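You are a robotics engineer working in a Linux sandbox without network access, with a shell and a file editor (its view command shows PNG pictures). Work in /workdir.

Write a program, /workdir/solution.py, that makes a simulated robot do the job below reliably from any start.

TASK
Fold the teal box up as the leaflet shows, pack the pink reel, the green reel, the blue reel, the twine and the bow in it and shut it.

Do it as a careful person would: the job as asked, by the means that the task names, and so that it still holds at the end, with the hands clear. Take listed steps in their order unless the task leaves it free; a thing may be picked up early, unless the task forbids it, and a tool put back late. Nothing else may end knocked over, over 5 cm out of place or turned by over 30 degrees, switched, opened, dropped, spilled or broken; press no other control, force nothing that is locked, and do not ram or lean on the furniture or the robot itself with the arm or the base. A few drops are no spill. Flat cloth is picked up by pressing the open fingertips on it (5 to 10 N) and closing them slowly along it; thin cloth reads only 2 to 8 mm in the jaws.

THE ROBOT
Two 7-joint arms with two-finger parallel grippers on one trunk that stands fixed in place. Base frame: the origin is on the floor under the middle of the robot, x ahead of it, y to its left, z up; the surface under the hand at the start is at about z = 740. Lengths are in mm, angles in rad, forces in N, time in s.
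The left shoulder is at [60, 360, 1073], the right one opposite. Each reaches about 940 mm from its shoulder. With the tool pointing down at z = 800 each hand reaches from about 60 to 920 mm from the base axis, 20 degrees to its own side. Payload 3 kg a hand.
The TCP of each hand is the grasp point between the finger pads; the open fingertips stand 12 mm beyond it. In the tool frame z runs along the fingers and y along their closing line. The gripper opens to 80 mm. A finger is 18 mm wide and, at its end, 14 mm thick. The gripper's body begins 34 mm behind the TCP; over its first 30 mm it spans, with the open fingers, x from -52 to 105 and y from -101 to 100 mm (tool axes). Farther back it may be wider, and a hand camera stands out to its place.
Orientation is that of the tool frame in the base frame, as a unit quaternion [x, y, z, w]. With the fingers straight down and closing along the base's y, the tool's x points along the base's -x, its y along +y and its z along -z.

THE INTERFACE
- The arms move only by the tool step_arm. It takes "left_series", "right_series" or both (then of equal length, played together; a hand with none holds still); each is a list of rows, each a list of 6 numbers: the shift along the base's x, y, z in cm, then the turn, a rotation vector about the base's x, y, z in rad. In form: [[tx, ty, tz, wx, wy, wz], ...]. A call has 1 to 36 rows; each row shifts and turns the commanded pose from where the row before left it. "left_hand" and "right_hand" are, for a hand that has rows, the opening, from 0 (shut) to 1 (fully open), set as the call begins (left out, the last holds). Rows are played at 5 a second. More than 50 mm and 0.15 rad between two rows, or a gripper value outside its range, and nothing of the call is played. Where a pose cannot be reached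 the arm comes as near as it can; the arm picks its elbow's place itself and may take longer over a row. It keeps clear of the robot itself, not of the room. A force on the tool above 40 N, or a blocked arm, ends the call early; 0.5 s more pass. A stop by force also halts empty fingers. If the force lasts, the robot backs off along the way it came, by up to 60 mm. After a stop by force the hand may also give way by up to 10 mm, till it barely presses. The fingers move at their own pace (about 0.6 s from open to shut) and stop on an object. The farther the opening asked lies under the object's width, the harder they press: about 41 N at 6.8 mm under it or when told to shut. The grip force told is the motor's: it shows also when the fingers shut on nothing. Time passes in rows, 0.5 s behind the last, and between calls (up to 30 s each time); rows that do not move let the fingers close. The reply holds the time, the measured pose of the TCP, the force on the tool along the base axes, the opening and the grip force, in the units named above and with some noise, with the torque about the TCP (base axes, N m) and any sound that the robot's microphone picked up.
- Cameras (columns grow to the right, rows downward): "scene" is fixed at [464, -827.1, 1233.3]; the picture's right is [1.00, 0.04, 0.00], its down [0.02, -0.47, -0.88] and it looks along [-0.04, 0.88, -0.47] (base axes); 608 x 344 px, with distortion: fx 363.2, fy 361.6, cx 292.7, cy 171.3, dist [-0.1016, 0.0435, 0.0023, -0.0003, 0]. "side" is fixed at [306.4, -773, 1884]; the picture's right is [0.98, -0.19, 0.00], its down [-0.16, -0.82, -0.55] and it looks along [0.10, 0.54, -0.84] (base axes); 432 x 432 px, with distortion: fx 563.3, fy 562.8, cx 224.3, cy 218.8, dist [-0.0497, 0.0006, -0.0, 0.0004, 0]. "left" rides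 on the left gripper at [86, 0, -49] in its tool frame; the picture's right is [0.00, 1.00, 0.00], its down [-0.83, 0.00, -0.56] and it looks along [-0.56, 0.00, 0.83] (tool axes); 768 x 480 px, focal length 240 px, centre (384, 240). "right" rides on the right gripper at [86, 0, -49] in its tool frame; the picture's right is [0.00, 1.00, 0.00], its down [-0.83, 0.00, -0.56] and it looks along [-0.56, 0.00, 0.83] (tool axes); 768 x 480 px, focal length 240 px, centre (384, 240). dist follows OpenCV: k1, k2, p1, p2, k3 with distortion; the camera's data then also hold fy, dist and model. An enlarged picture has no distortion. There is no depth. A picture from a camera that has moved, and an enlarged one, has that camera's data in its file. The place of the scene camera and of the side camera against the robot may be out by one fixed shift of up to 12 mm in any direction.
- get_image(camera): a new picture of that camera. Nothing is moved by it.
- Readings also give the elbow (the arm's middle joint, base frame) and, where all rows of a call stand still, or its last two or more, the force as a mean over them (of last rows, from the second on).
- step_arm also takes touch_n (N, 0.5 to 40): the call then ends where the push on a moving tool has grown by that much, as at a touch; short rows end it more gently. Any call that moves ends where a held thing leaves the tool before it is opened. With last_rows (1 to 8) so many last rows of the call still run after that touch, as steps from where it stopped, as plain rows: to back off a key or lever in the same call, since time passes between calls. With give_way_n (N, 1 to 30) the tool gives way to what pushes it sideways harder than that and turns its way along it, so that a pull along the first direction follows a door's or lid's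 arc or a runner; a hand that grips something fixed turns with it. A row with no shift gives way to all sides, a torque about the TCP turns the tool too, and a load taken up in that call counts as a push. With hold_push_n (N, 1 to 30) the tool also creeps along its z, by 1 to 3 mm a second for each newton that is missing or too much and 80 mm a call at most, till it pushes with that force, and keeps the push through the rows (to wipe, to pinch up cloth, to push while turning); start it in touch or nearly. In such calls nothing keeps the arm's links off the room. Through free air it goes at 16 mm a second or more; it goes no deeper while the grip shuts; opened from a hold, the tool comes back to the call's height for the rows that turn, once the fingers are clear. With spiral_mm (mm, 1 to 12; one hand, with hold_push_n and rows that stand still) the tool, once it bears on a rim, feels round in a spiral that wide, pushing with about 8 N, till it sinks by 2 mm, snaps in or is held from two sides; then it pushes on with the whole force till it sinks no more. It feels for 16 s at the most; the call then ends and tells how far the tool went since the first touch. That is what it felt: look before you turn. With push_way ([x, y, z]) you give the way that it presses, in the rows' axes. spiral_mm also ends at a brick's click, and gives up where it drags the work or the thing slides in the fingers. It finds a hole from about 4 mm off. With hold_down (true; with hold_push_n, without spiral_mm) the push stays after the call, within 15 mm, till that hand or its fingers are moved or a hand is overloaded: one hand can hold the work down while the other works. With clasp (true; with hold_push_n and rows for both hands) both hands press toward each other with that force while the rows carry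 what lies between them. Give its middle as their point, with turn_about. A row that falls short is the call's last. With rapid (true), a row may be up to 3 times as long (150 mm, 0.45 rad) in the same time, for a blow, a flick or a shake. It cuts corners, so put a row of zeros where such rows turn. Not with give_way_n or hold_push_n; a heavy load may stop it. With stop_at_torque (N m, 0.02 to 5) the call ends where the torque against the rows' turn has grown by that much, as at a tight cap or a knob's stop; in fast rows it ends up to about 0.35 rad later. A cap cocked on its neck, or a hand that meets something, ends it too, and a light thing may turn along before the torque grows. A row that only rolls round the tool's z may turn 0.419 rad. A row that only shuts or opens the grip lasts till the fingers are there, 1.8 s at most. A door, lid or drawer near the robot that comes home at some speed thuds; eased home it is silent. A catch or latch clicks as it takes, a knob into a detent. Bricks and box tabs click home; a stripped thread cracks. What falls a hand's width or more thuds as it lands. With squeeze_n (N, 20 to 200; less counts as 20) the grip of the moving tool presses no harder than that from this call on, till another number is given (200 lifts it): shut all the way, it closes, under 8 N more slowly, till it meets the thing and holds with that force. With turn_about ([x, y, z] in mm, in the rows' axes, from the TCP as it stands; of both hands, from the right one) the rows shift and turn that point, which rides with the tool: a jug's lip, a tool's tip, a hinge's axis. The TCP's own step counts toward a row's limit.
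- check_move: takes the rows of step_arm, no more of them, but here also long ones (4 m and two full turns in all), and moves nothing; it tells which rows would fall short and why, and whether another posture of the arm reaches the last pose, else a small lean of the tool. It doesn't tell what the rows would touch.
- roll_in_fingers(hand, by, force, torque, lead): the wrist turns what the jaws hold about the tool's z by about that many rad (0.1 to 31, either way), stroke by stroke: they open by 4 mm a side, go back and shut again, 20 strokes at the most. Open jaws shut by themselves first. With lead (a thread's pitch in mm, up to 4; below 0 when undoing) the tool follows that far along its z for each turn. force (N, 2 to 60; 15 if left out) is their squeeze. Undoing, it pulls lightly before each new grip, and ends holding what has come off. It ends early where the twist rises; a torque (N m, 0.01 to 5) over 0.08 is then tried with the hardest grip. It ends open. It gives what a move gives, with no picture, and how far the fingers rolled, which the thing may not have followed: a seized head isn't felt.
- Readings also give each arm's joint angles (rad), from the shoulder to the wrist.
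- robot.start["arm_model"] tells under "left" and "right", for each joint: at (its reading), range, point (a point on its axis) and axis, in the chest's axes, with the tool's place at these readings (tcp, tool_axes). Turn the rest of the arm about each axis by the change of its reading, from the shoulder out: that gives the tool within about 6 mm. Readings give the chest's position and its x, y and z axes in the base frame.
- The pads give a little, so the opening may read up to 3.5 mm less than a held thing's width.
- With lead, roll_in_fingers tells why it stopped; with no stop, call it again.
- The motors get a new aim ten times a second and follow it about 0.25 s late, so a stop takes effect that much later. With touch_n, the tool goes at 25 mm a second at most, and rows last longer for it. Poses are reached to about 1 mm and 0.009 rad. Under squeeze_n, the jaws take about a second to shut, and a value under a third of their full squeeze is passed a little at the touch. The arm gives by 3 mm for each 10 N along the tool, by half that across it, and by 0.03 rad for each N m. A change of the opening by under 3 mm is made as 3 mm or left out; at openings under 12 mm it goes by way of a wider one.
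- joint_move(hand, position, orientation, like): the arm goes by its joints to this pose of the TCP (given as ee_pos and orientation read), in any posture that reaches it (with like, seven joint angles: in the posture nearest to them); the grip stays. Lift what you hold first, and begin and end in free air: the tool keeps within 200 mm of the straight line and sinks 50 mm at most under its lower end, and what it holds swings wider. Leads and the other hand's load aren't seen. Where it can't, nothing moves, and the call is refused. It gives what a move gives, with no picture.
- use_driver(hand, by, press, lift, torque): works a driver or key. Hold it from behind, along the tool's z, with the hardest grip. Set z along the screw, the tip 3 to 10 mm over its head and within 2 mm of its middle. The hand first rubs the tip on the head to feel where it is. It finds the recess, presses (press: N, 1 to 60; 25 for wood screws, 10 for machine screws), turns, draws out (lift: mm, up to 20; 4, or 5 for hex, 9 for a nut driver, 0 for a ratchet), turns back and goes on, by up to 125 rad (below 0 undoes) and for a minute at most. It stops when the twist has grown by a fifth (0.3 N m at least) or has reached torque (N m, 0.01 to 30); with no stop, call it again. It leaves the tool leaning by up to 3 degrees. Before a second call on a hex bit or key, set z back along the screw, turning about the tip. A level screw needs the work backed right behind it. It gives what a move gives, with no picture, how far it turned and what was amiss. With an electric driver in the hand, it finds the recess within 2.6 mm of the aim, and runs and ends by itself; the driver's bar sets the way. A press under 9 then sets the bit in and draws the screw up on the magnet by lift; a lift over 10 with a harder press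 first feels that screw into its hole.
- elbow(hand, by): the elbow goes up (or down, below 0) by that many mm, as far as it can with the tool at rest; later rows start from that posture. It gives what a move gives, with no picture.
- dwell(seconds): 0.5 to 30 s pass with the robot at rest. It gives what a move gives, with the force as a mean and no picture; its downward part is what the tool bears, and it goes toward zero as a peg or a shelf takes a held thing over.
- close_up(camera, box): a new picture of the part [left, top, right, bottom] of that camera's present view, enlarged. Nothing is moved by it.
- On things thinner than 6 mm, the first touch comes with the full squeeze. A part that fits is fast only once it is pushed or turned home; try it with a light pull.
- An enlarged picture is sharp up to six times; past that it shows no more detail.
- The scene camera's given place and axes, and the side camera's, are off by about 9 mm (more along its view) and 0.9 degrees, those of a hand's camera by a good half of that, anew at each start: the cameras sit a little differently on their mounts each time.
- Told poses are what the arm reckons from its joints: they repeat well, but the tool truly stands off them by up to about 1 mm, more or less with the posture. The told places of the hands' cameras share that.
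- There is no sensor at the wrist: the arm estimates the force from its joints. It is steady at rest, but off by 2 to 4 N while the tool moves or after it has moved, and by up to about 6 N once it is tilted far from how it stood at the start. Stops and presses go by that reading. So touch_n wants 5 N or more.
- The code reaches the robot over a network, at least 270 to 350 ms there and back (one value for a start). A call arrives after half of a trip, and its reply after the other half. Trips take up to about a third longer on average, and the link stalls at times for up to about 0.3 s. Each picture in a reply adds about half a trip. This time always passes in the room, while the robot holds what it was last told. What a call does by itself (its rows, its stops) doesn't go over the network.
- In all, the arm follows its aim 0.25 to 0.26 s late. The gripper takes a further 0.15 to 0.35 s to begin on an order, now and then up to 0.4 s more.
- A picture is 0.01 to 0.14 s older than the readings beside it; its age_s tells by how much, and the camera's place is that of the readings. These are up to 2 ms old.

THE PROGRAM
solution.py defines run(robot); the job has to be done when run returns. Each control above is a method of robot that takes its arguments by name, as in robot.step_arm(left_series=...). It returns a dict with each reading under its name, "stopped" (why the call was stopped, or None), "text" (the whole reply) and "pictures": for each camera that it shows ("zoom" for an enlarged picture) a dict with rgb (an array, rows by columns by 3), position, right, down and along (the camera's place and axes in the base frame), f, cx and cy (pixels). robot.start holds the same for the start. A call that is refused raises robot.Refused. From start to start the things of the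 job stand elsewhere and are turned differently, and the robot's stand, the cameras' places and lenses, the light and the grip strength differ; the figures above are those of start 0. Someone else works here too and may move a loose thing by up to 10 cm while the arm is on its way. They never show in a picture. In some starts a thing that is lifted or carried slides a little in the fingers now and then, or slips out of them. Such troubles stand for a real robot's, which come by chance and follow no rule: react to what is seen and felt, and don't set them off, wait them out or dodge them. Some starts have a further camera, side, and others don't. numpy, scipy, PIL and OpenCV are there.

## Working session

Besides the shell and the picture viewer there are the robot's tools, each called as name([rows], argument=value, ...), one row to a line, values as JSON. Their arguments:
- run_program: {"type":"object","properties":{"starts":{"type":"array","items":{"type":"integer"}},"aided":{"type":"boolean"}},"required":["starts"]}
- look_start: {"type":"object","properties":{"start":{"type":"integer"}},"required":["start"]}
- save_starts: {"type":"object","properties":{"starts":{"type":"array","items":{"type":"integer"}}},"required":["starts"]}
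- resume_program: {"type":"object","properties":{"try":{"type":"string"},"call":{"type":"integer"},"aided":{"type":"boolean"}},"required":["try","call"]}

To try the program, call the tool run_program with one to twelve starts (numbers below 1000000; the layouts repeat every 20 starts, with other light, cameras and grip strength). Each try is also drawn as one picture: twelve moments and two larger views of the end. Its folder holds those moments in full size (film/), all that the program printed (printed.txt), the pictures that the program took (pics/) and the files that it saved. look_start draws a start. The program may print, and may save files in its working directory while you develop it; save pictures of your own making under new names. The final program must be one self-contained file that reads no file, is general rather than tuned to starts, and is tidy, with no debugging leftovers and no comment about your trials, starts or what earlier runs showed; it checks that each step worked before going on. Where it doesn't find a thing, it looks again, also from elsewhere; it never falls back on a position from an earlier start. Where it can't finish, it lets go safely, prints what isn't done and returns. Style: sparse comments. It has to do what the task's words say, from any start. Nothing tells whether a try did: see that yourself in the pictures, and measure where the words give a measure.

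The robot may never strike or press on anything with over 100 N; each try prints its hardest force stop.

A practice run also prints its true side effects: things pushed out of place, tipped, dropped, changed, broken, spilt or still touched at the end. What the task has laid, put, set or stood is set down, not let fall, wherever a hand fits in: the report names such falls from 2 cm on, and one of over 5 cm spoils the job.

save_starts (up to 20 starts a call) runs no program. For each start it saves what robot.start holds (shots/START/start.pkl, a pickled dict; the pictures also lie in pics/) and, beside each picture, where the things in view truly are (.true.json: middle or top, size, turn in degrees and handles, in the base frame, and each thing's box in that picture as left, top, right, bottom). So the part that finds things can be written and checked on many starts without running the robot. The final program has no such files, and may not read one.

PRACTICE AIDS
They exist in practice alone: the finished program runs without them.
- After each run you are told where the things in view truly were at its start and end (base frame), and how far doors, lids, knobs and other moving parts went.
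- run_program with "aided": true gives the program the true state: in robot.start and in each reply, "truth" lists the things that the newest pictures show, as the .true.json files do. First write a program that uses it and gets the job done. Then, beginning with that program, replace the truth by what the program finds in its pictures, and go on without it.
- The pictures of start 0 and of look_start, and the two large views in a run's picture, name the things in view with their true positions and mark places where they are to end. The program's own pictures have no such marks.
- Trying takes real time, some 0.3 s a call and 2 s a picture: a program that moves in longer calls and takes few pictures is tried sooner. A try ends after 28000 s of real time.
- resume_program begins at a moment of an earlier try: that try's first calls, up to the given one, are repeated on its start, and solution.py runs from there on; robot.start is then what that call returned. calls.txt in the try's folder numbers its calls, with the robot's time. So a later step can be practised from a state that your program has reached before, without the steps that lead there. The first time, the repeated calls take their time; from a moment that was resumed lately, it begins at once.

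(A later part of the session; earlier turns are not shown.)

```bash
cd /workdir && cat vis.py
```

```text
CARD = 3.0
TEAL = 0.31
ANGLES = ['front', 'top', 'inner', 'back', 'lid', 'flap'] + [
    (kind, s) for s in (1, -1) for kind in ('side', 'front ear', 'back ear', 'wing')]


def mirrored(half):
    return half + [(-x, y) for x, y in half[::-1]]


def blank():
    """Each panel's parent, a point of its crease, the way it points and its outline, all lying flat."""
    wing = [(82.6 + 38 * sind(a), 179.7 - 43 * cosd(a)) for a in range(0, 91, 15)] + [(120.6, 260.3), (82.6, 274.8)]
    panels = {
        'base': (None, (0, 0), (0, 1), mirrored([(86.5, -81.5), (86.5, 81.5)])),
        'front': ('base', (0, -81.5), (0, -1), mirrored([(88, -81.5), (88, -128.5)])),
        'top': ('front', (0, -128.5), (0, -1), mirrored([(86, -128.5), (86, -135.6)])),
        'inner': ('top', (0, -135.6), (0, -1),
                  mirrored([(83.7, -135.6), (80.7, -180.2), (64, -180.2), (62, -183.2), (34, -183.2), (32, -180.2)])),
        'back': ('base', (0, 81.5), (0, 1), mirrored([(85, 81.5), (85, 128.9)])),
        'lid': ('back', (0, 128.9), (0, 1), mirrored([(82.6, 128.9), (82.6, 282.5)])),
        'flap': ('lid', (0, 282.5), (0, 1), mirrored([(76.8, 282.5), (64.8, 320.4)]))}
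    for s in (1, -1):
        for kind, parent, crease, out, outline in (
                ('side', 'base', (86.5, 0), (1, 0), [(86.5, -78), (133.4, -78), (133.4, 78), (86.5, 78)]),
                ('front ear', ('side', s), (0, -78), (0, -1), [(90, -78), (90, -137.8), (122, -137.8), (131.5, -117.3), (131.5, -78)]),
                ('back ear', ('side', s), (0, 78), (0, 1), [(90, 78), (90, 132.6), (120, 132.6), (131.5, 114), (131.5, 78)]),
                ('wing', 'lid', (82.6, 0), (1, 0), wing)):
            panels[kind, s] = (parent, *[np.array(v, float) * (s, 1) for v in (crease, out, outline)])
    return panels


class Box:
    """The carton's place on the table and the angle of each crease."""

    PANELS = blank()

    def __init__(self, pose=(0, 0, 0), angles=None):
        self.pose = np.array(pose, float)
        self.angles = dict(angles or dict.fromkeys(ANGLES, 0.0))

    def frames(self):
        """For each panel the rotation and shift from the flat blank's plane to the base frame."""
        frames = {'base': (turn(UP, self.pose[2]), vec(*self.pose[:2], TABLE + CARD / 2))}
        for name, (parent, crease, out, _) in self.PANELS.items():
            if parent:
                rot, shift = frames[parent]
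                bent, crease = rot @ turn((out[1], -out[0], 0), self.angles[name]), vec(*crease, 0)
                frames[name] = bent, shift + (rot - bent) @ crease
        return frames

    def faces(self):
        """The outlines of both faces of each panel."""
        return [np.c_[self.PANELS[name][3], np.full(len(self.PANELS[name][3]), z)] @ rot.T + shift
                for name, (rot, shift) in self.frames().items() for z in (-CARD / 2, CARD / 2)]

    def placed(self, owner, points):
        """Points of the flat blank, each on the panel with that number, in the base frame."""
        rots, shifts = map(np.array, zip(*self.frames().values()))
        return np.einsum('nij,...nj->...ni', rots[owner], points) + shifts[owner]

    def hides(self, points, eye):
        """Which of the points lie behind a panel."""
        hidden = np.zeros(len(points), bool)
        for number, (rot, shift) in enumerate(self.frames().values()):
            p, e = (points - shift) @ rot, (eye - shift) @ rot
            behind = (p[:, 2] * e[2] < 0) & (abs(p[:, 2]) > 2)
            hidden |= behind & (panel_at(p + (e - p) * p[:, 2:] / np.where(behind, p[:, 2] - e[2], 1)[:, None]) == number)
        return hidden


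def panel_map():
    numbers = np.full((600, 400), -1, np.int32)
    for number, (*_, outline) in enumerate(Box.PANELS.values()):
        cv2.fillPoly(numbers, [np.round(np.array(outline) + 200).astype(np.int32)], number)
    return numbers


PANEL_MAP = panel_map()


def panel_at(points):
    """The number of the panel at these points of the flat blank, or -1."""
    x, y = np.round(points[:, :2] + 200).clip(0, (399, 599)).astype(int).T
    return PANEL_MAP[y, x]


def edge_points(spacing=5.0):
    """Points along all panel outlines: the panel's number, the point, the way along and the way out."""
    found = []
    for number, (*_, outline) in enumerate(Box.PANELS.values()):
        corners = np.c_[outline, np.zeros(len(outline))]
        ahead = np.roll(corners, -1, 0)
        sense = np.sign(np.cross(corners, ahead)[:, 2].sum())
        for a, b in zip(corners, ahead):
            count, along = int(round(np.linalg.norm(b - a) / spacing)) - 1, unit(b - a)
            found += [(number, a + (b - a) * (k + 1) / (count + 1), along, sense * np.cross(along, UP))
                      for k in range(count)]
    return [np.array(column) for column in zip(*found)]


EDGES = edge_points()


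def white_of(rgb):
    """The tint of the bright grey parts of a picture, of which the table is the largest."""
    _, saturation, value = cv2.split(cv2.cvtColor(rgb, cv2.COLOR_RGB2HSV))
    grey = saturation <= max(70, np.percentile(saturation, 30))
    colour = np.median(rgb[grey & (value >= np.percentile(value[grey], 35)) & (value < 250)], 0)
    return (colour / colour[1]).astype(np.float32)


class View:
    """One picture of a hand camera. `mount` is the camera's offset from its told place, which all its views share."""

    def __init__(self, picture, mount, white, spheres):
        self.told = np.array(picture['position']), np.c_[picture['right'], picture['down'], picture['along']]
        self.focal, self.middle = picture['f'], vec(picture['cx'], picture['cy']) - 0.5
        self.mount = mount
        self.rgb = cv2.GaussianBlur(picture['rgb'] / white, (0, 0), 0.8)
        red, green, blue = cv2.split(self.rgb)
        self.red = red
        self.teal = (np.minimum(green, blue) - red) / (np.maximum(green, blue) + 4)
        self.open = self.not_behind(*spheres)

    def camera(self):
        place, axes = self.told
        return place + axes @ self.mount[:3], axes @ Rot.from_rotvec(np.radians(self.mount[3:])).as_matrix()

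    def project(self, points):
        place, axes = self.camera()
        local = (points - place) @ axes
        return self.middle + self.focal * local[..., :2] / np.maximum(local[..., 2:], 10)

    def rays(self, pixels):
        local = np.concatenate([(pixels - self.middle) / self.focal, np.ones_like(pixels[..., :1])], -1)
        return local @ self.camera()[1].T

    def on_level(self, pixels, height):
        """Where the pixels' rays meet the level plane that high over the table."""
        place, rays = self.camera()[0], self.rays(np.asarray(pixels, float))
        return place + rays * (TABLE + height - place[2]) / np.minimum(rays[..., 2:], -0.05)

    def not_behind(self, centres, radii):
        """The pixels that none of the robot's spheres covers."""
        rows, columns = self.red.shape
        rays = self.rays(np.stack(np.meshgrid(np.arange(1.5, columns, 4), np.arange(1.5, rows, 4)), -1))
        centres = centres - self.camera()[0]
        depth = rays / np.linalg.norm(rays, axis=-1, keepdims=True) @ centres.T
        covered = ((depth > 0) & ((centres ** 2).sum(1) - depth ** 2 < radii ** 2)).any(-1)
        covered[-25:] = True
        return cv2.resize((~covered).astype(np.uint8), (columns, rows), interpolation=cv2.INTER_NEAREST)

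    def draw(self, outlines, shrink=1):
        mask = np.zeros(self.red[::shrink, ::shrink].shape, np.uint8)
        for outline in outlines:
            cv2.fillPoly(mask, [np.round(self.project(outline) * 16 / shrink).astype(np.int32)], 1, shift=4)
        return mask


def sample(image, pixels, border=cv2.BORDER_CONSTANT):
    pixels = pixels.astype(np.float32).reshape(len(pixels), -1, 2)
    return cv2.remap(image.astype(np.float32), pixels[..., 0], pixels[..., 1], cv2.INTER_LINEAR, borderMode=border)


def match_outline(view, box, reach):
    """Pairs the box's outline and its brown rims with teal edges within `reach` pixels. Gives the pairs and how many were tried."""
    owner, points, along, out = EDGES
    eye = view.camera()[0]
    places = box.placed(owner, np.array([points + shift for shift in (0, along, out, UP)]))
    middle, ahead, outer, upper = view.project(places)
    normal = (ahead - middle)[:, ::-1] * (1, -1)
    normal /= np.linalg.norm(normal, axis=1, keepdims=True) + 1e-9
    inward = ((outer - middle) * normal).sum(1)
    normal *= np.sign(inward)[:, None]
    thick = CARD * ((upper - middle) * normal).sum(1)
    rim = (panel_at(points + 2 * out) < 0) & ((places[2] - places[0])[:, 2] > 0.45)
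    facing = ((eye - places[0]) * (places[3] - places[0])).sum(1) / np.linalg.norm(eye - places[0], axis=1)
    face = CARD / 2 * np.sign(np.where(rim, facing, thick))[:, None]
    pixels, points = middle + (upper - middle) * face, points + face * UP

    def across(image, steps):
        return sample(image, pixels[:, None] + np.asarray(steps)[:, None] * normal[:, None])

    drawn = view.draw(box.faces())
    outline = (across(drawn, (2.5, 4, 6)).max(1) < 0.3) & (across(drawn, (-3, -5)).min(1) > 0.7)
    plain_rim = (outline | (abs(thick) > 2.2)) & (abs(facing) > 0.12) & ~box.hides(places[0], eye)
    tried = np.where(rim, plain_rim, outline) & (across(view.open, (-5, 0, 5)).min(1) > 0.9)
    steps = np.arange(-reach - 3, reach + 3.1, 0.5)
    teal, red = across(view.teal, steps), across(view.red, steps)
    rise = red[:, 7:-5] - red[:, 5:-7]
    beyond = np.where(rim[:, None], np.minimum(teal[:, 9:-3], teal[:, 12:]), teal[:, 12:])
    edge = (teal[:, :-12] > TEAL) & (beyond < TEAL) & (across(view.open, steps[6:-6]) > 0.9)
    edge = (cv2.dilate(edge.astype(np.uint8), np.ones((1, 5))) > 0) & (rise >= cv2.dilate(rise, np.ones((1, 5))))
    best = (edge * np.minimum(rise, 10) / (1 + (steps[6:-6] / reach) ** 2)).argmax(1).clip(1, rise.shape[1] - 2)
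    before, peak, after = (rise[np.arange(len(best)), best + k] for k in (-1, 0, 1))
    offset = steps[best + 6] + 0.25 * np.clip((after - before) / np.maximum(2 * peak - before - after, 1e-3), -1, 1)
    found = tried & edge[np.arange(len(best)), best] & (peak > 3)
    view.dbg=pixels,tried,found,offset
    return (owner[found], points[found], (pixels + offset[:, None] * normal)[found], normal[found]), tried.sum()


class Fit(namedtuple('Fit', 'box good bad')):
    @property
    def score(self):
        return self.good - self.bad

    @property
    def sound(self):
        return self.good >= 20 and self.good > 1.5 * self.bad


def fit_box(views, box, slack, mounts=(), reaches=(12, 6, 3, 3), play=10.0):
    """Fits the pose, the angles in `slack` (name: spread) and the camera mounts to the views.
    Gives the box, and how many points of its outline the views confirm and how many they don't."""
    names = list(slack)
    first = np.r_[box.pose, [box.angles[n] for n in names], np.zeros(6 * len(mounts))]
    spread = np.r_[play, play, 0.4 * play, list(slack.values()), [5, 5, 5, 0.6, 0.6, 0.6] * len(mounts)]

    def unpack(values):
        for mount, part in zip(mounts, values[3 + len(names):].reshape(-1, 6)):
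            mount[:] = part
        return Box(values[:3], {**box.angles, **dict(zip(names, values[3:]))})

    def misses(values):
        now = unpack(values)
        return np.concatenate([((view.project(now.placed(owner, points)) - pixels) * normal).sum(1)
                               for view, ((owner, points, pixels, normal), _) in zip(views, pairs)])

    values = first.copy()
    for reach in reaches:
        pairs = [match_outline(view, unpack(values), reach) for view in views]
        miss = misses(values)
        slope = np.array([(misses(values + 0.01 * e) - miss) / 0.01 for e in np.eye(len(values))]).T
        step = np.zeros(len(values))
        for scale in (1, 0.5, 0.3, 0.2, 0.2):
            weighted = 0.06 * slope.T / (1 + ((miss + slope @ step) / (scale * reach)) ** 2)
            step = np.linalg.solve(weighted @ slope + np.diag(spread ** -2.0), (first - values) / spread ** 2 - weighted @ miss)
        values += step
    good = (np.abs(misses(values)) < 2.3).sum()
    return Fit(unpack(values), good, sum(count for _, count in pairs) - good)


def search_box(view, angles):
    """Boxes with these angles that cover one of the large teal patches, the best of each quarter turn."""
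    _, labels, stats, _ = cv2.connectedComponentsWithStats(((view.teal > TEAL) & (view.open > 0)).astype(np.uint8))
    shown, best = view.open[::4, ::4], {}

    def middle(mask):
        return view.on_level(4 * np.argwhere(mask).mean(0)[::-1], 0)[:2]

    for label in 1 + np.argsort(-stats[1:, cv2.CC_STAT_AREA])[:2]:
        patch = labels[::4, ::4] == label
        for yaw in range(0, 360, 6) if patch.sum() > 100 else ():
            box, quarter = Box((*middle(patch), yaw), angles), (yaw + 45) % 360 // 90
            for _ in range(4):
                drawn = (view.draw(box.faces(), 4) & shown) > 0
                overlap = (drawn & patch).sum() / (drawn | patch).sum()
                if overlap > best.get(quarter, (0.4,))[0]:
                    best[quarter] = overlap, Box(box.pose, angles)
                if drawn.any():
                    box.pose[:2] += middle(patch) - middle(drawn)
    return [box for _, box in best.values()]


# The middle and spread of each thing's hue, its least saturation, and up to which height it has its full width.
THINGS = {'pink reel': (-21, 9, 0.3, 19), 'green reel': (132, 22, 0.4, 19), 'blue reel': (227, 12, 0.45, 19),
          'twine': (30, 7, 0.4, 19), 'bow': (-2, 9, 0.45, 11.5)}
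THING_WIDTH, THING_HEIGHT = 44.0, 19.0


def find_thing(view, name, floor, least=0.52):
    """The middles of the patches with this thing's colour and at least that share of its size, if it stands on that height."""
    hue, saturation, _ = cv2.split(cv2.cvtColor(view.rgb, cv2.COLOR_RGB2HSV))
    middle, spread, palest, top = THINGS[name]
    mask = (abs((hue - middle + 180) % 360 - 180) < spread) & (saturation > palest) & (view.open > 0)
    mask = ~opened(~mask, 3) if name == 'bow' else opened(~opened(~mask, 1), 2)  # upside down, the bow shows only a fringe
    ring = np.array([(THING_WIDTH / 2 * cosd(a), THING_WIDTH / 2 * sind(a), z - THING_HEIGHT / 2)
                     for a in range(0, 360, 15) for z in (0, top)])

    def extent(pixels):
        flat = view.on_level(pixels, floor + THING_HEIGHT / 2)[:, :2].astype(np.float32)
        centre, sides, _ = cv2.minAreaRect(flat)
        return vec(*centre, TABLE + floor + THING_HEIGHT / 2), np.sort(sides)

    found = []
    for contour in cv2.findContours(mask.astype(np.uint8), cv2.RETR_EXTERNAL, cv2.CHAIN_APPROX_NONE)[0]:
        centre, sides = extent(contour[:, 0])
        drawn, expected = extent(view.project(centre + ring))
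        if (least * expected < sides).all() and (sides < 1.25 * expected).all():
            found.append((np.abs(sides - expected).sum(), 2 * centre - drawn))
    return [centre for _, centre in sorted(found, key=lambda item: item[0])]
```

```bash
cd /workdir && cat room.py job.py main.py final.py
```

```text
def disc(radius):
    return cv2.getStructuringElement(cv2.MORPH_ELLIPSE, (2 * radius + 1, 2 * radius + 1))


def hull(mask):
    filled = np.zeros(mask.shape, np.uint8)
    if mask.any():
        cv2.fillConvexPoly(filled, cv2.convexHull(cv2.findNonZero(mask.astype(np.uint8))), 1)
    return filled > 0


def patches(mask, least):
    """The mask's connected parts of more than `least` cells, and an empty one."""
    _, labels, stats, _ = cv2.connectedComponentsWithStats(mask.astype(np.uint8), connectivity=4)
    return [(labels == n) & mask for n, area in enumerate(stats[:, cv2.CC_STAT_AREA]) if n == 0 or area > least]


def opened(mask, radius):
    return cv2.morphologyEx(mask.astype(np.uint8), cv2.MORPH_OPEN, disc(radius)) > 0


def grown(mask, radius):
    return cv2.dilate(mask.astype(np.uint8), disc(radius)) > 0


class Room:
    """A map of the table. For each cell it tells how far it is to the table's edge, to any thing and to a tall one."""

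    CELL, CORNER, SHAPE = 4.0, vec(150, -760), (210, 320)

    def __init__(self, views, box):
        cells = np.stack(np.indices(self.SHAPE), -1) * self.CELL + self.CORNER
        cells = np.concatenate([cells, np.full((*self.SHAPE, 1), TABLE)], -1)
        slate, carton = np.zeros((2, *self.SHAPE), bool)
        votes = np.zeros(self.SHAPE)
        for view in views:
            pixels = view.project(cells)
            seen = sample(view.open, pixels) > 0.99
            covered = sample(view.draw(box.faces()), pixels) > 0.5
            logs = cv2.GaussianBlur(np.log(view.rgb + 6), (0, 0), 1.0)
            steep = np.hypot(*np.gradient(logs[..., 1]))
            logs = sample(logs, pixels)
            tint = logs - logs[..., 1:2] * (1, 0, 1)
            around = grown(covered, 9) & ~grown(covered, 3) & seen
            if around.sum() < 200:
                continue
            red, light, blue = np.moveaxis(tint - np.median(tint[around], 0), -1, 0)
            plain = opened((np.hypot(red, blue) < 0.09) & (light > -0.7) & (sample(steep, pixels) < 0.02), 2)
            votes += seen * np.where(plain, 1, -1.8)
            slate |= seen & (blue - red > 0.12) & (light < -0.25) & (sample(view.teal, pixels) < TEAL) & ~grown(covered, 2)
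            carton |= covered & seen
        table = votes > 0
        share = table.sum(1) / (~grown(carton, 3)).sum(1)
        table[:np.convolve(share, [1] * 5 + [-1] * 5, 'same')[:100].argmax() - 1] = False
        free = np.any(patches(opened(table | grown(carton, 4), 6), 1200), 0)
        top = hull(table & free)
        board = grown(hull(max(patches(opened(slate & top, 3), 0), key=np.sum)), 1)
        tall = np.any([hull(patch) for patch in patches(opened(top & ~free & ~grown(board, 4), 6), 400)], 0)
        self.to_edge = self.distance(~top)
        self.to_thing = self.distance(opened(top & ~free, 2) | board | tall)
        self.to_tall = self.distance(tall)

    def distance(self, mask):
        outside, inside = (cv2.distanceTransform(m.astype(np.uint8), cv2.DIST_L2, 5) for m in (~mask, mask))
        return self.CELL * (outside - inside)

    def read(self, table, points):
        return sample(table, ((points[..., :2] - self.CORNER) / self.CELL)[..., ::-1], cv2.BORDER_REPLICATE)

    def clearance(self, points, low=34):
        """For each row of points (x, y, height), their least distance from the things, which are `low` or tall and leaning back."""
        leaning = self.read(self.to_tall, points - points[..., 2:] * vec(0.55, 0, 0))
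        return np.where(points[..., 2] < low, self.read(self.to_thing, points), leaning).min(-1)


def at_poses(poses, points):
    """Points of the box's frame for each of the box's poses, as (x, y, height)."""
    x, y, z = np.asarray(points, float).T
    cos, sin = cosd(poses[:, 2:]), sind(poses[:, 2:])
    return np.stack(np.broadcast_arrays(poses[:, :1] + cos * x - sin * y, poses[:, 1:2] + sin * x + cos * y, z), -1)


HAND_CORNERS = np.array([(x, y, -34) for x in (-32, 32) for y in (-100, -50, 0, 50, 100)]
                        + [(98, 0, -37), (-52, 0, -65)] + [(x, y, 12) for x in (-9, 9) for y in (-13, 13)])


def margin(room, poses, stations):
    """For each pose of the box, by how many mm the hands could stand at the stations (hand, TCP, rotation)."""
    margins = []
    for hand, tcp, rot in stations:
        spots = at_poses(poses, [tcp, tcp - 207 * rot[:, 2]])
        x, y = (spots[:, 1, :2] - (60, 360 * SIDE[hand])).T
        roll = SIDE[hand] * (poses[:, 2] + np.degrees(np.arctan2(rot[1, 0], rot[0, 0]) - np.arctan2(y, x)))
        margins += [np.hypot(x, y) - NEAREST, FARTHEST - np.hypot(x, y), 3 * ((roll + 60) % 360 - 26),
                    np.linalg.norm(spots[..., :2] - (60, -360 * SIDE[hand]), axis=2).min(1) - 230,
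                    room.clearance(at_poses(poses, tcp + HAND_CORNERS @ rot.T))]
        if tcp[2] < 20:
            margins.append(room.read(room.to_edge, spots)[:, 0] - (4 if tcp[2] < 13 else 50))
    return np.min(margins, 0)


def outline_of(box):
    corners = Box((0, 0, 0), box.angles).placed(*EDGES[:2])[::3]
    return corners - TABLE * UP


def choose_place(room, box, steps):
    """The pose to slide the box to, at which many of the next steps (stations, range of yaw) can be done; or None."""
    poses = np.stack(np.meshgrid(np.arange(380, 680, 8.0), np.arange(-380, 80, 10.0), np.arange(160, 216, 5.0)), -1).reshape(-1, 3)
    outline = outline_of(box)
    least, count = np.full(len(poses), 18.0), np.zeros(len(poses))
    going = np.flatnonzero(room.clearance(at_poses(poses, outline)) > 5)
    for stations, (low, high) in steps:
        going = going[(low <= poses[going, 2]) & (poses[going, 2] <= high)]
        if not len(going):
            break
        spare = margin(room, poses[going], stations)
        going, spare = going[spare > 4], spare[spare > 4]
        least[going] = np.minimum(least[going], spare)
        count[going] += 1
    merit = 5 * count + least - 0.3 * abs(poses[:, 2] - 180) - 0.03 * np.linalg.norm(poses[:, :2] - box.pose[:2], axis=1)
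    allowed = min(room.clearance(at_poses(box.pose[None], outline))[0] - 2, 3)
    for best in np.argsort(-merit):
        if count[best] and room.clearance(at_poses(np.linspace(box.pose, poses[best], 20), outline)).min() >= allowed:
            return poses[best]
    return None


TIP, FINGER, FINGER_HALF = 12.0, 13.0, 8.5


class Job(Rig):
    """The rig with what it has seen. Its work frame is the box's: x toward the robot, y from the front wall to the lid."""

    def __init__(self, robot):
        super().__init__(robot)
        self.mounts = {h: np.zeros(6) for h in (L, R)}
        self.white = {}
        self.box, self.room, self.holding = Box(), None, None
        self.things, self.packed = {}, {}

    def view(self, hand):
        self.call('dwell', seconds=0.5)
        picture = self.robot.get_image(camera=hand)['pictures'][hand]
        if hand not in self.white:
            self.white[hand] = white_of(picture['rgb'])
        parts = [finger_spheres(*self.measured(h), self.width(h)) for h in (L, R)]
        parts.append(self.arms[other(hand)].spheres(self.joints(other(hand))))
        return View(picture, self.mounts[hand], self.white[hand], [np.concatenate(column) for column in zip(*parts)])

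    def take(self, box):
        self.box = box
        box.pose[2] %= 360
        self.set_frame(*box.pose)

    def slack(self, doubtful=()):
        """By how many degrees each crease may stand off its last known angle."""
        return {name: 10.0 if name in doubtful else 4.0 if abs(angle) > 3 else 0.7 for name, angle in self.box.angles.items()}

    def look_over(self, ahead=370):
        """Both cameras' views of the whole work place, from high up."""
        self.set_frame(0, 0, 180)
        for hand in sorted((L, R), key=lambda h: -self.pos(h)[1] * SIDE[h]):
            start = self.within_reach(hand, vec(*self.pos(hand)[:2], HIGH), 720)
            self.transit(hand, [(start, None), (vec(-ahead, -200 * SIDE[hand], HIGH), down(0))], 80)
        return [self.view(h) for h in (L, R)]

    def find_box(self, *guesses):
        """Looks for the box all over the table; gives the views that show it. Each guess holds angles that may have come about."""
        for ahead in (370, 470, 570):
            views = self.look_over(ahead)
            fits = [fit_box(views, box, self.slack(guess) if self.room else {}, reaches=(14, 10, 6, 4))
                    for guess in ({}, *guesses) for view in views for box in search_box(view, {**self.box.angles, **guess})
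                    if not self.room or cosd(box.pose[2] - self.box.pose[2]) > 0.5]
            best = max(fits, key=lambda fit: fit.good - 0.5 * fit.bad, default=None)
            if best and best.good > 0.6 * best.bad + 20:
                self.take(best.box)
                if self.room:
                    self.take(fit_box(views, self.box, self.slack(), reaches=(8, 5, 3)).box)
                return views
        raise Trouble('the box was not found')

    def survey(self):
        """Looks at the flat blank from three sides with each camera, which tells how the cameras sit, and maps the table."""
        views = self.find_box()
        self.set_frame(0, 0, 180)
        middle = -(self.box.frames()['back'][0] @ vec(0, 70, 0))[:2] - self.box.pose[:2]
        for hand in (L, R):
            self.transit(hand, [(vec(-400, -430 * SIDE[hand], HIGH), down(-90 * SIDE[hand]))])
        for hand in (L, R):
            s, home = SIDE[hand], (self.aim_pos(hand), self.aim_rot(hand))
            for azimuth, shift, height in ((180, (-50, -30 * s), 310), (90, (20, -130 * s), 190)):
                x, y = middle + shift
                spot = self.within_reach(hand, vec(x, s * min(s * y, 170), height), 700)
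                self.transit(hand, [(vec(*spot[:2], 310), down(-s * azimuth)), (spot, None)])
                views.append(self.view(hand))
            self.transit(hand, [(vec(*spot[:2], 310), None), home])
        fit = fit_box(views, self.box, {}, list(self.mounts.values()), (14, 10, 6, 3, 3))
        if fit.good < 8 * fit.bad:
            self.mounts = {h: np.zeros(6) for h in (L, R)}
            raise Trouble('the views of the flat box do not agree')
        self.take(fit.box)
        self.room = Room(views, self.box)
        for view in views[::-1]:
            self.note_things(view)

    def sightings(self, view, name, floor, least=0.52):
        """The places on the table at which the view shows the thing, the likeliest first."""
        places = [p for p in find_thing(view, name, floor, least)
                  if self.room.read(self.room.to_edge, p[None]) > -10 and self.room.read(self.room.to_tall, p[None]) > -25]
        return sorted(places, key=lambda p: np.linalg.norm(p - self.things.get(name, p)))

    def note_things(self, view):
        for name in THINGS:
            for place in self.sightings(view, name, 6)[:1]:
                self.things[name] = place

    def look(self, hand, *guesses):
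        """Takes the box's place and angles from one picture. Each guess holds angles that may have come about."""
        view = self.view(hand)
        fits = [fit_box([view], Box(self.box.pose, {**self.box.angles, **guess}), self.slack(guess), reaches=reaches)
                for guess in guesses or [{}] for reaches in ((5, 3, 3), (14, 9, 5, 3))]
        best = max(fits, key=lambda fit: fit.score + 5 * (fit is fits[0]))
        if best.sound and np.linalg.norm(best.box.pose[:2] - self.box.pose[:2]) < 18:
            self.take(best.box)
        elif guesses or not self.holding:
            raise Trouble('the box is not where it was')
        return view

    def check_unmoved(self, hand):
        """For a camera too close to the box to measure it well."""
        fit = fit_box([self.view(hand)], self.box, self.slack(), reaches=(8, 5, 3))
        if fit.good < 14 or np.linalg.norm(fit.box.pose[:2] - self.box.pose[:2]) > 6:
            raise Trouble('the box is not where it was')

    def stand_by(self, hand, y):
        """Takes the idle hand to its own side, at least as far as y."""
        if (self.aim_pos(hand)[1] - y) * SIDE[hand] > 0:
            self.transit(hand, [(self.within_reach(hand, vec(0, y, 190)), down(-90 * SIDE[hand]))])

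    def come_down(self, hand, p, rot, grip, height=HOVER):
        """Looks at the box from over a place, then sinks to it."""
        self.hover(hand, p, rot, grip, height)
        self.look(hand)
        self.sink(hand, p, rot)

    def hold(self, hand, tcp, rot, bias=(0, 0), force=24, gap=80):
        """Presses the box to the table with the open fingertips until `release`."""
        if self.holding == (hand, *tcp, *bias):
            return
        self.release()
        if self.pos(other(hand))[2] > 100:
            self.stand_by(other(hand), tcp[1] + 230 * SIDE[hand])
        self.come_down(hand, tcp + 7 * UP, rot, gap)
        self.press(hand, bias, force=force)
        self.holding = (hand, *tcp, *bias)

    def stop(self, hands):
        why = super().stop(hands)
        if self.holding and self.pos(self.holding[0])[2] < self.holding[3] - 10:
            raise Trouble('the holding hand slipped off')
        return why

    def release(self):
        if self.holding:
            hand, self.holding = self.holding[0], None
            self.rise(hand)

    def slide(self, pose):
        """Moves the box over the table: by a wall that stands, else with the fingertips on its flat back wall."""
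        count = int(max(np.linalg.norm(pose[:2] - self.box.pose[:2]) / 6, abs(pose[2] - self.box.pose[2]) / 1.5)) + 2
        angles = self.box.angles

        def along(p):
            poses = np.linspace(self.box.pose, pose, count)
            return [(self.in_frame(place[0] + TABLE * UP), turn(UP, yaw - poses[0, 2]) @ rot)
                    for place, yaw in zip(at_poses(poses, [p]), poses[:, 2])]

        grips = [station(L, 0, -78, 42, -180)] if angles['front'] > 80 else []
        grips += [station(h, s * (86.5 + 39 * cosd(angles['side', s])), 0, 42, -90 * SIDE[h])
                  for h in (L, R) for s in (1, -1) if angles['side', s] > 76]
        spare = [min(margin(self.room, np.linspace(self.box.pose, pose, count), [grip]).min(), 0) for grip in grips]
        pinch = angles['front'] > 80 or max(spare, default=-np.inf) > -5
        hand, spot, rot = grips[np.argmax(spare)] if pinch else station(R, -28, 114, CARD + TIP + 7, 90)
        self.release()
        self.stand_by(other(hand), SIDE[hand] * (330 + max(SIDE[hand] * self.in_frame(vec(*pose[:2], TABLE))[1], 0)))
        self.come_down(hand, spot, rot, 34 if pinch else 80)
        if pinch:
            try:
                self.go(hand, (spot, rot), grip=0, rest=6)
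                self.go(hand, *along(spot + 0.5 * UP), rest=2)
            finally:
                self.go(hand, (self.aim_pos(hand), None), grip=34, rest=4)
        else:
            spot = self.touch(hand, -UP, 14, step=1.0)
            if spot is None:
                raise Trouble('the box was not felt')
            way = along(spot)
            self.go(hand, *way[:1] * 7, *way, rest=2, hold_push_n=17, push_way=[0, 0, -1])
        self.rise(hand)
        self.find_box()

    def let_go(self):
        """Takes both hands up and out of whatever they touch."""
        self.holding = None
        for hand in (L, R) if self.pos(L)[2] > self.pos(R)[2] else (R, L):
            self.sync(hand)
            if self.pos(hand)[2] < 260:
                back = self.aim_pos(hand) - 25 * self.aim_rot(hand)[:, 2]
                self.go(hand, (back, None, 6), (vec(*back[:2], max(back[2] + 30, 190)), None), rest=2)
                self.sync(hand)

    def recover(self, mishap, guesses):
        print('Looking again:', mishap)
        self.let_go()
        self.find_box(*guesses)


def steps():
    return [Survey(), Side(1), Side(-1), Ear(1, -1), Ear(-1, -1), Front(), Ear(-1, 1), Ear(1, 1), Flap(), Wing(-1), Wing(1),
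            BackWall(), *[Pack(name) for name in THINGS], Shut()]


def make_room(job, todo):
    """Slides the box to where the next step can be done, unless it lies there."""
    step = todo[0]
    for slack in (0, 0, 4, 10):
        pose = job.box.pose
        askew = max(step.yaws[0] - pose[2], pose[2] - step.yaws[1])
        if askew < 2 + slack / 2 and margin(job.room, pose[None], step.stations)[0] > -slack:
            return
        place = choose_place(job.room, job.box, [(later.stations, later.yaws) for later in todo])
        if place is not None and slack < 10:
            job.slide(place)
    raise Trouble('there is no room')


def attempt(job, todo):
    """Does the first of the steps, with a fresh look after each mishap."""
    mishap = None
    for _ in range(5):
        try:
            if mishap:
                job.recover(mishap, todo[0].outcomes)
            mishap = None
            if todo[0].stations:
                make_room(job, todo)
            if todo[0].do(job):
                return
        except Trouble as trouble:
            mishap = trouble
    raise mishap or Trouble('it did not stay')


def run(robot):
    job, todo = Job(robot), steps()
    try:
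        while todo:
            attempt(job, todo)
            todo.pop(0)
        print('The box is folded, packed and shut.')
    except (Trouble, robot.Refused) as trouble:
        print('Stopped at %s: %s.' % (todo[0].name, trouble))
        print('Not done:', ', '.join(step.name for step in todo))
    try:
        job.let_go()
    except (Trouble, robot.Refused) as trouble:
        print('The hands may not be clear:', trouble)
```

```bash
cd /workdir && cat steps.py
```

```text
def station(hand, x, y, z, *attitude):
    return hand, vec(x, y, z), down(*attitude)


def tcp_for(rot, point, way):
    """The TCP that puts the foot of the shut fingers' back that faces `way` at `point`."""
    side = np.sign(rot[:, 1] @ way)
    return point - rot @ vec(0, side * FINGER, TIP) + FINGER_HALF * abs(rot[2, 0]) * UP


def grip_edge(job, hand, rot, edge, out):
    """Sets the back of the shut fingers against a flat panel's edge, just over the table; gives the TCP there."""
    start = tcp_for(rot, edge + 7 * out, -out)
    job.sink(hand, start + 4 * UP, rot)
    floor = job.touch(hand, -UP, 13, step=0.4)
    if floor is None:
        raise Trouble('the table was not felt')
    start[2] = floor[2] + 1.5
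    job.go(hand, (start + 1.5 * UP, rot, 1.5), (start - out, rot, 0.6))
    hit = job.touch(hand, -out, 14, step=0.5, force=5)
    if hit is None:
        raise Trouble("the card's edge was not felt")
    height = 0.3 - 0.7 * out @ job.outward(hand)  # pushing toward its shoulder, the arm gives way upward
    job.go(hand, (vec(*(hit + out)[:2], floor[2] + max(height, 0.5)), rot, 1))
    return vec(*hit[:2], floor[2] + height)


def fold_up(job, hand, rot, name, hinge, out, width, over, times):
    """Lifts a flat panel by its edge, then bends it on to `over` degrees with the fingertip."""
    def by_edge(a):
        return pivot + (width - 4 - 0.1 * a) * cosd(a) * out + width * sind(a) * UP

    def by_face(a):
        if a <= 90:
            reach, height = width * cosd(a) + CARD / 2 * sind(a) - 3, max(5.0, width * sind(a) - 11)
        else:
            r = min((width - 12) / sind(a), width - 7)
            reach, height = r * cosd(a) - 1.5 * sind(a), r * sind(a) + CARD / 2 + 1.5 * cosd(a)
        return pivot + reach * out + height * UP

    pivot = tcp_for(rot, hinge, -out) + 0.8 * UP
    clear = pivot + (width + 7) * out
    job.hover(hand, clear, rot, 0, HOVER)
    job.look(hand)
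    if job.box.angles[name] < 14:
        foot = grip_edge(job, hand, rot, hinge + width * out, out)
        pivot = foot - width * out
        job.go(hand, (by_edge(0), rot, 1.7), rest=2)
        job.go(hand, *[(by_edge(a), rot, 3) for a in range(5, 51, 5)], rest=2)
        job.go(hand, *[(by_edge(a) + (50 - a) / 3 * out, rot, 6) for a in (40, 30, 20)], (foot + 5 * out + 5 * UP, rot, 4))
    else:
        job.sink(hand, clear + 5 * UP, rot)
    there = [(by_face(a), rot, 6) for a in range(90, over - 4, 10)] + [(by_face(over), rot, 3)] * 2
    back = [(by_face(a), rot, 8) for a in range(over - 10, 65, -10)]
    job.go(hand, *[(by_face(a), rot, 4) for a in range(20, 90, 10)], *there)
    job.go(hand, *(back + there) * (times - 1), *back, (by_face(70) + 12 * out, rot, 6))
    job.rise(hand)


def nudge_side(job, s):
    """Presses a side that has sagged upright again."""
    rot, start = down(-90, 12, -90), vec(130 * s, -60, 37 + TIP)
    job.come_down(L, start, rot, 0)
    job.go(L, (start - vec(30 * s, 0, 0), rot, 5), rest=2)
    job.go(L, (start, rot, 5))
    job.rise(L)


class Step:
    """One step of the job: where the hands stand for it, at which yaws of the box it can be done,
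    at which angles it may leave the creases (the wanted ones first), and the doing."""

    name, stations, yaws, outcomes = '', [], (160, 205), []

    def do(self, job):
        """Gives whether the step is seen to be done."""
        raise NotImplementedError


class Survey(Step):
    name = 'finding the box'

    def do(self, job):
        job.survey()
        return True


class Side(Step):
    yaws = (160, 188)

    def __init__(self, s):
        self.s, self.name = s, 'the near side' if s > 0 else 'the far side'
        self.hand = L if s > 0 else R
        self.stations = [station(other(self.hand), -31 * s, 56 * s, 15, 90 * s, 3, 90 * s),
                         station(self.hand, 154 * s, -58 * s, 12, -90 * s)]
        self.outcomes = [{('side', s): a, ('front ear', s): ear, ('back ear', s): ear}
                         for a, ear in ((86, -33), (55, 0), (30, 0), (5, 0))]

    def do(self, job):
        s, name = self.s, ('side', self.s)
        job.hold(*self.stations[0], bias=(1.5 * s, 0), gap=80 if s > 0 else 62)
        fold_up(job, self.hand, self.stations[1][2], name, vec(86.5 * s, -58 * s, 0), vec(s, 0, 0), 47, 166, 2)
        job.look(self.hand, *self.outcomes)
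        return job.box.angles[name] > 76


class Ear(Step):
    def __init__(self, s, end):
        self.s, self.end = s, end
        self.crease = ('back ear' if end > 0 else 'front ear', s)
        self.name = 'the %s %s' % ('near' if s > 0 else 'far', self.crease[0])
        self.hand = R if end > 0 else L
        self.yaws = (160, 215 if s > 0 else 205)
        self.stations = [station(L, 0, -79, 64.5, -90, 10, -90) if end > 0 else station(R, 15, 150, 15, 0),
                         station(self.hand, 142 * s, 118 * end, 42, 90 * end, 12, 90 * end)]
        self.outcomes = [{self.crease: a} for a in (94, 50, 10, -30)]

    def do(self, job):
        s, end, hand, rot, over = self.s, self.end, self.hand, self.stations[1][2], 170

        def spot(a):
            height = 45 - 12 * min(a, 120) / 120
            hinge = vec(s * (86.5 + height * sind(1.5 if end > 0 else 8)), 78 * end, 0)
            along, face = vec(-s * sind(a), end * cosd(a), 0), vec(s * cosd(a), end * sind(a), 0)
            reach = CARD / 2 + FINGER * abs(cosd(a)) + FINGER_HALF * abs(sind(a))
            return hinge + 40 * along + reach * face + (30 + TIP) * UP

        job.hold(*self.stations[0])
        job.come_down(hand, spot(0) + vec(40 * s, 0, 0), rot, 0)
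        back = [(spot(a), rot, 8) for a in range(over - 15, 80, -15)]
        there = [(spot(over), rot, 4)] * 2
        job.go(hand, *[(spot(a), rot, 6) for a in range(0, over, 15)], *there)
        job.go(hand, *back, *back[::-1], *there, *back, (spot(70), rot, 8))
        job.rise(hand)
        job.look(hand, *self.outcomes)
        return job.box.angles[self.crease] > 70


class Front(Step):
    """Raises the front wall, rolls the inner wall over the ears and presses its tabs home."""

    name, yaws, X = 'the front wall', (163, 205), -25
    stations = [station(R, 40, 92, 15, 0), station(L, X, -202, 12, 180), station(L, X, -251, 24, 180),
                *[station(L, 130 * s, -60, 49, -90, 12, -90) for s in (1, -1)]]
    STANDING, SPRUNG = {'front': 90, 'top': 82, 'inner': 97}, {'front': 52, 'top': 57, 'inner': 48}
    RISEN = [{'front': a, 'top': min(a / 2, 7), 'inner': 0} for a in (23, 16, 9, 2, 30)]
    outcomes = [STANDING, SPRUNG, {'front': 48, 'top': 12, 'inner': 0}, *RISEN]

    def __init__(self):
        self.rounds = 0

    def do(self, job):
        curled = job.box.angles['top'] > 30
        if curled and self.stands(job):
            job.sink(L, vec(self.X, -78, 27), down(180))
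        else:
            job.hold(*self.stations[0], bias=(0, -1), force=20)
            for _ in range(3):
                if self.edge(job)[1] < 17:
                    self.lift(job)
            if self.edge(job)[1] < 17:
                raise Trouble('the front wall did not rise')
            for s in (1, -1):
                nudge_side(job, s)
            (self.set_up_again if curled else self.roll)(job)
            self.turn_down(job)
        self.lock(job)
        job.rise(L)
        self.rounds += 1
        return self.stands(job) and (job.clicks >= 2 or self.rounds >= 3)

    def stands(self, job):
        job.hover(L, vec(self.X, -78), down(180), 30, HOVER)
        job.look(L, self.STANDING, self.SPRUNG)
        return job.box.angles['front'] > 80

    def edge(self, job):
        """The distance of the inner wall's edge from the front crease, and the angle at which it stands."""
        rot, shift = job.box.frames()['inner']
        _, y, z = job.in_frame(rot @ vec(0, -181, 0) + shift) - (0, -81.5, CARD / 2)
        return np.hypot(y, z), np.degrees(np.arctan2(z, -y))

    def lift(self, job):
        out, rot = vec(0, -1, 0), down(180)
        job.hover(L, self.stations[1][1], rot, 0, HOVER)
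        job.look(L)
        width, first = self.edge(job)
        edge = vec(self.X, -81.5 - width * cosd(first), 0)
        if first < 6:
            foot, first = grip_edge(job, L, rot, edge, out), 0
        else:
            job.sink(L, tcp_for(rot, edge + 9 * out, -out) + (width * sind(first) - 7) * UP, rot)
            foot = job.touch(L, -out, 18, step=0.6, force=5)
            foot = job.aim_pos(L) if foot is None else foot
        pivot = foot - width * vec(0, -cosd(first), sind(first))

        def by_edge(a):
            return pivot + (width - 3 - 0.07 * a) * cosd(a) * out + (width - 0.07 * a) * sind(a) * UP

        job.go(L, (by_edge(first), rot, 2.5), rest=2)
        job.go(L, *[(by_edge(a), rot, 4) for a in np.arange(first + 5, 71, 5)], rest=2)
        job.go(L, *[(by_edge(a) + (70 - a) / 2 * out, rot, 8) for a in (60, 50, 40, 30, 20)])
        job.rise(L)
        job.look(L, *self.RISEN)

    def roll(self, job):
        rot = down(180)

        def at(y, z):
            return vec(self.X, y - 25 - FINGER, z + TIP), rot, 4

        def up(a):
            return -81.5 - 100.5 * cosd(a) - 1.5 * sind(a), 1.5 + 100.5 * sind(a) - 1.5 * cosd(a) - (12 - 7 * (a - 30) / 60)

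        def over(a):
            r = 48 - 13 * a / 70
            return -82 + r * sind(a) - 1.5 * cosd(a), 48.5 + r * cosd(a) + 5 * sind(a)

        job.come_down(L, at(-188, up(15)[1])[0], rot, 50)
        way = [up(a) for a in range(15, 91, 5)] + [over(a) for a in range(10, 71, 10)] + [(-42, 61)]
        job.box.angles.update(self.SPRUNG)
        job.go(L, *[at(*p) for p in way])
        self.straddle(job, (50, -101, 57, 16))

    def set_up_again(self, job):
        """Pushes a wall that has sprung back upright with the outer finger, and brings the inner one over it."""
        job.come_down(L, *self.jaws(80, -130, 66, 25), 80, 170)
        self.straddle(job, (80, -100, 71, 25), (80, -84, 74, 25), (68, -84, 69, 25), (56, -84, 64, 25), (46, -84, 58, 23))

    def turn_down(self, job):
        job.clicks = 0
        self.straddle(job, (36, -84, 50, 16), (36, -84, 38, 12), (36, -84, 24, 7), (33, -84, 18, 4))
        job.release()  # the tabs jolt the base when they meet it
        self.straddle(job, (26, -84, 14, 0), (21, -84, 9, 0))
        if job.pos(L)[2] > 33:
            raise Trouble('the inner wall did not go down')

    def jaws(self, gap, outer, inner, lean):
        """The pose with the outer fingertip at that y and the inner one at that height. Leaning, only the tip meets the wall."""
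        rot = down(180, lean, -90)
        return vec(self.X, outer + gap / 2 * cosd(lean), inner - gap / 2 * sind(lean)) - TIP * rot[:, 2], rot

    def straddle(self, job, *stages):
        for stage in stages:
            for _ in range(2):
                with suppress(Overload):
                    if not job.go(L, (*self.jaws(*stage), 4), grip=stage[0], rest=1, touch_n=20):
                        break

    def lock(self, job):
        """Pinches the double wall and rocks it till both tabs have clicked."""
        p, rot = vec(self.X, -76, 21), down(180)
        try:
            job.go(L, (p, rot, 4), grip=0, rest=5)
            for _ in range(5):
                job.go(L, (p, down(180, 6, 90)), (p, down(180, 4, -90)), rest=3)
                if job.width(L) < 11.5:
                    break
            for lean in (4, 8, -4, 8, -4, 9, -4, 10):
                if job.clicks < 2:
                    job.go(L, (vec(self.X, -78, 16), down(180, lean, 90), 2), rest=3)
        finally:
            job.go(L, (vec(self.X, -78, 22), rot, 3), grip=30, rest=3)


class Flap(Step):
    name, yaws = 'the flap', (160, 186)
    stations = [station(L, 15, 135, 15, 0), station(R, -52, 339, 12, 180, 15, 180)]
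    outcomes = [{'flap': a} for a in (52, 28, 5)]

    def do(self, job):
        job.hold(*self.stations[0], bias=(0, 1.5))
        fold_up(job, R, self.stations[1][2], 'flap', vec(-52, 282.5, 0), vec(0, 1, 0), 38, 100, 1)
        job.look(R, *self.outcomes)
        return job.box.angles['flap'] > 35


class Wing(Step):
    def __init__(self, s):
        self.s, self.name = s, 'the near wing' if s > 0 else 'the far wing'
        self.yaws = (165, 215) if s > 0 else (170, 200)
        self.stations = [station(L, 0, 146, 17, -90, 20, -90), station(R, 141 * s, 248, 12, 90)]
        self.outcomes = [{('wing', s): a} for a in (95, 60, 30, 5)]

    def do(self, job):
        s, name = self.s, ('wing', self.s)
        job.hold(*self.stations[0], bias=(2.5 * s, 0), gap=70)
        fold_up(job, R, down(90), name, vec(84 * s, 248, 0), vec(s, 0, 0), 36.4, 176, 2)
        job.look(R, *self.outcomes)
        return job.box.angles[name] > 80


def lid_rise(box):
    """The angle at which the lid's far end stands, seen from the back wall's crease."""
    return box.angles['back'] + 0.77 * box.angles['lid']


class BackWall(Step):
    """Creases the back wall by carrying the lid up by its flap."""

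    name, yaws = 'the back wall', (165, 195)
    stations = [station(L, 0, -78, 65, -90, 25, -90), station(R, 0, 296, 28, 180, 20, 90),
                station(R, 0, 82, 220, 180, 39, -90), station(R, 0, 290, 110, 180, 30, 90)]
    outcomes = [{'back': back, 'lid': lid} for back, lid in ((27, 5), (12, 12), (2, 2))]

    def do(self, job):
        def at(a, depth, step=8):
            rot = down(180, np.interp(a, (0, 25, 85), (-20, -5, 39)), -90)
            reach = np.interp(a, (0, 20), (200.5, 198.5))
            return vec(0, 81.5 + reach * cosd(a), CARD / 2 + reach * sind(a)) - depth * rot[:, 2], rot, step

        first = lid_rise(job.box)
        if first > 23:
            return True
        job.release()
        job.stand_by(L, -150)
        pinch, rot, _ = at(first, 28.2)
        pinch[1] += 4.4 - first / 7
        job.come_down(R, pinch, rot, 36)
        try:
            job.go(R, (pinch + 4 * UP, rot, 1.5), grip=0, rest=4)
            if job.width(R) < 1:
                raise Trouble('the flap was not gripped')
            job.box.angles['flap'] += 18
            job.hold(*self.stations[0], force=18)
            depth = (at(first, 0)[0] - job.pos(R)) @ rot[:, 2]
            job.go(R, at(first + 4, depth, 3), *[at(a, depth) for a in np.linspace(first + 7, 86, 27)], rest=1)
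            job.go(R, *[at(a, depth, 14) for a in range(81, 36, -4)], rest=1)
        finally:
            job.box.angles['flap'] = 52
            job.go(R, (job.aim_pos(R), None), grip=40, rest=4)
        job.go(R, (job.aim_pos(R) - 70 * job.aim_rot(R)[:, 2], None, 10), (vec(0, 170, 240), down(180)), rest=1)
        job.release()
        job.look(R, *self.outcomes)
        return lid_rise(job.box) > 23
```

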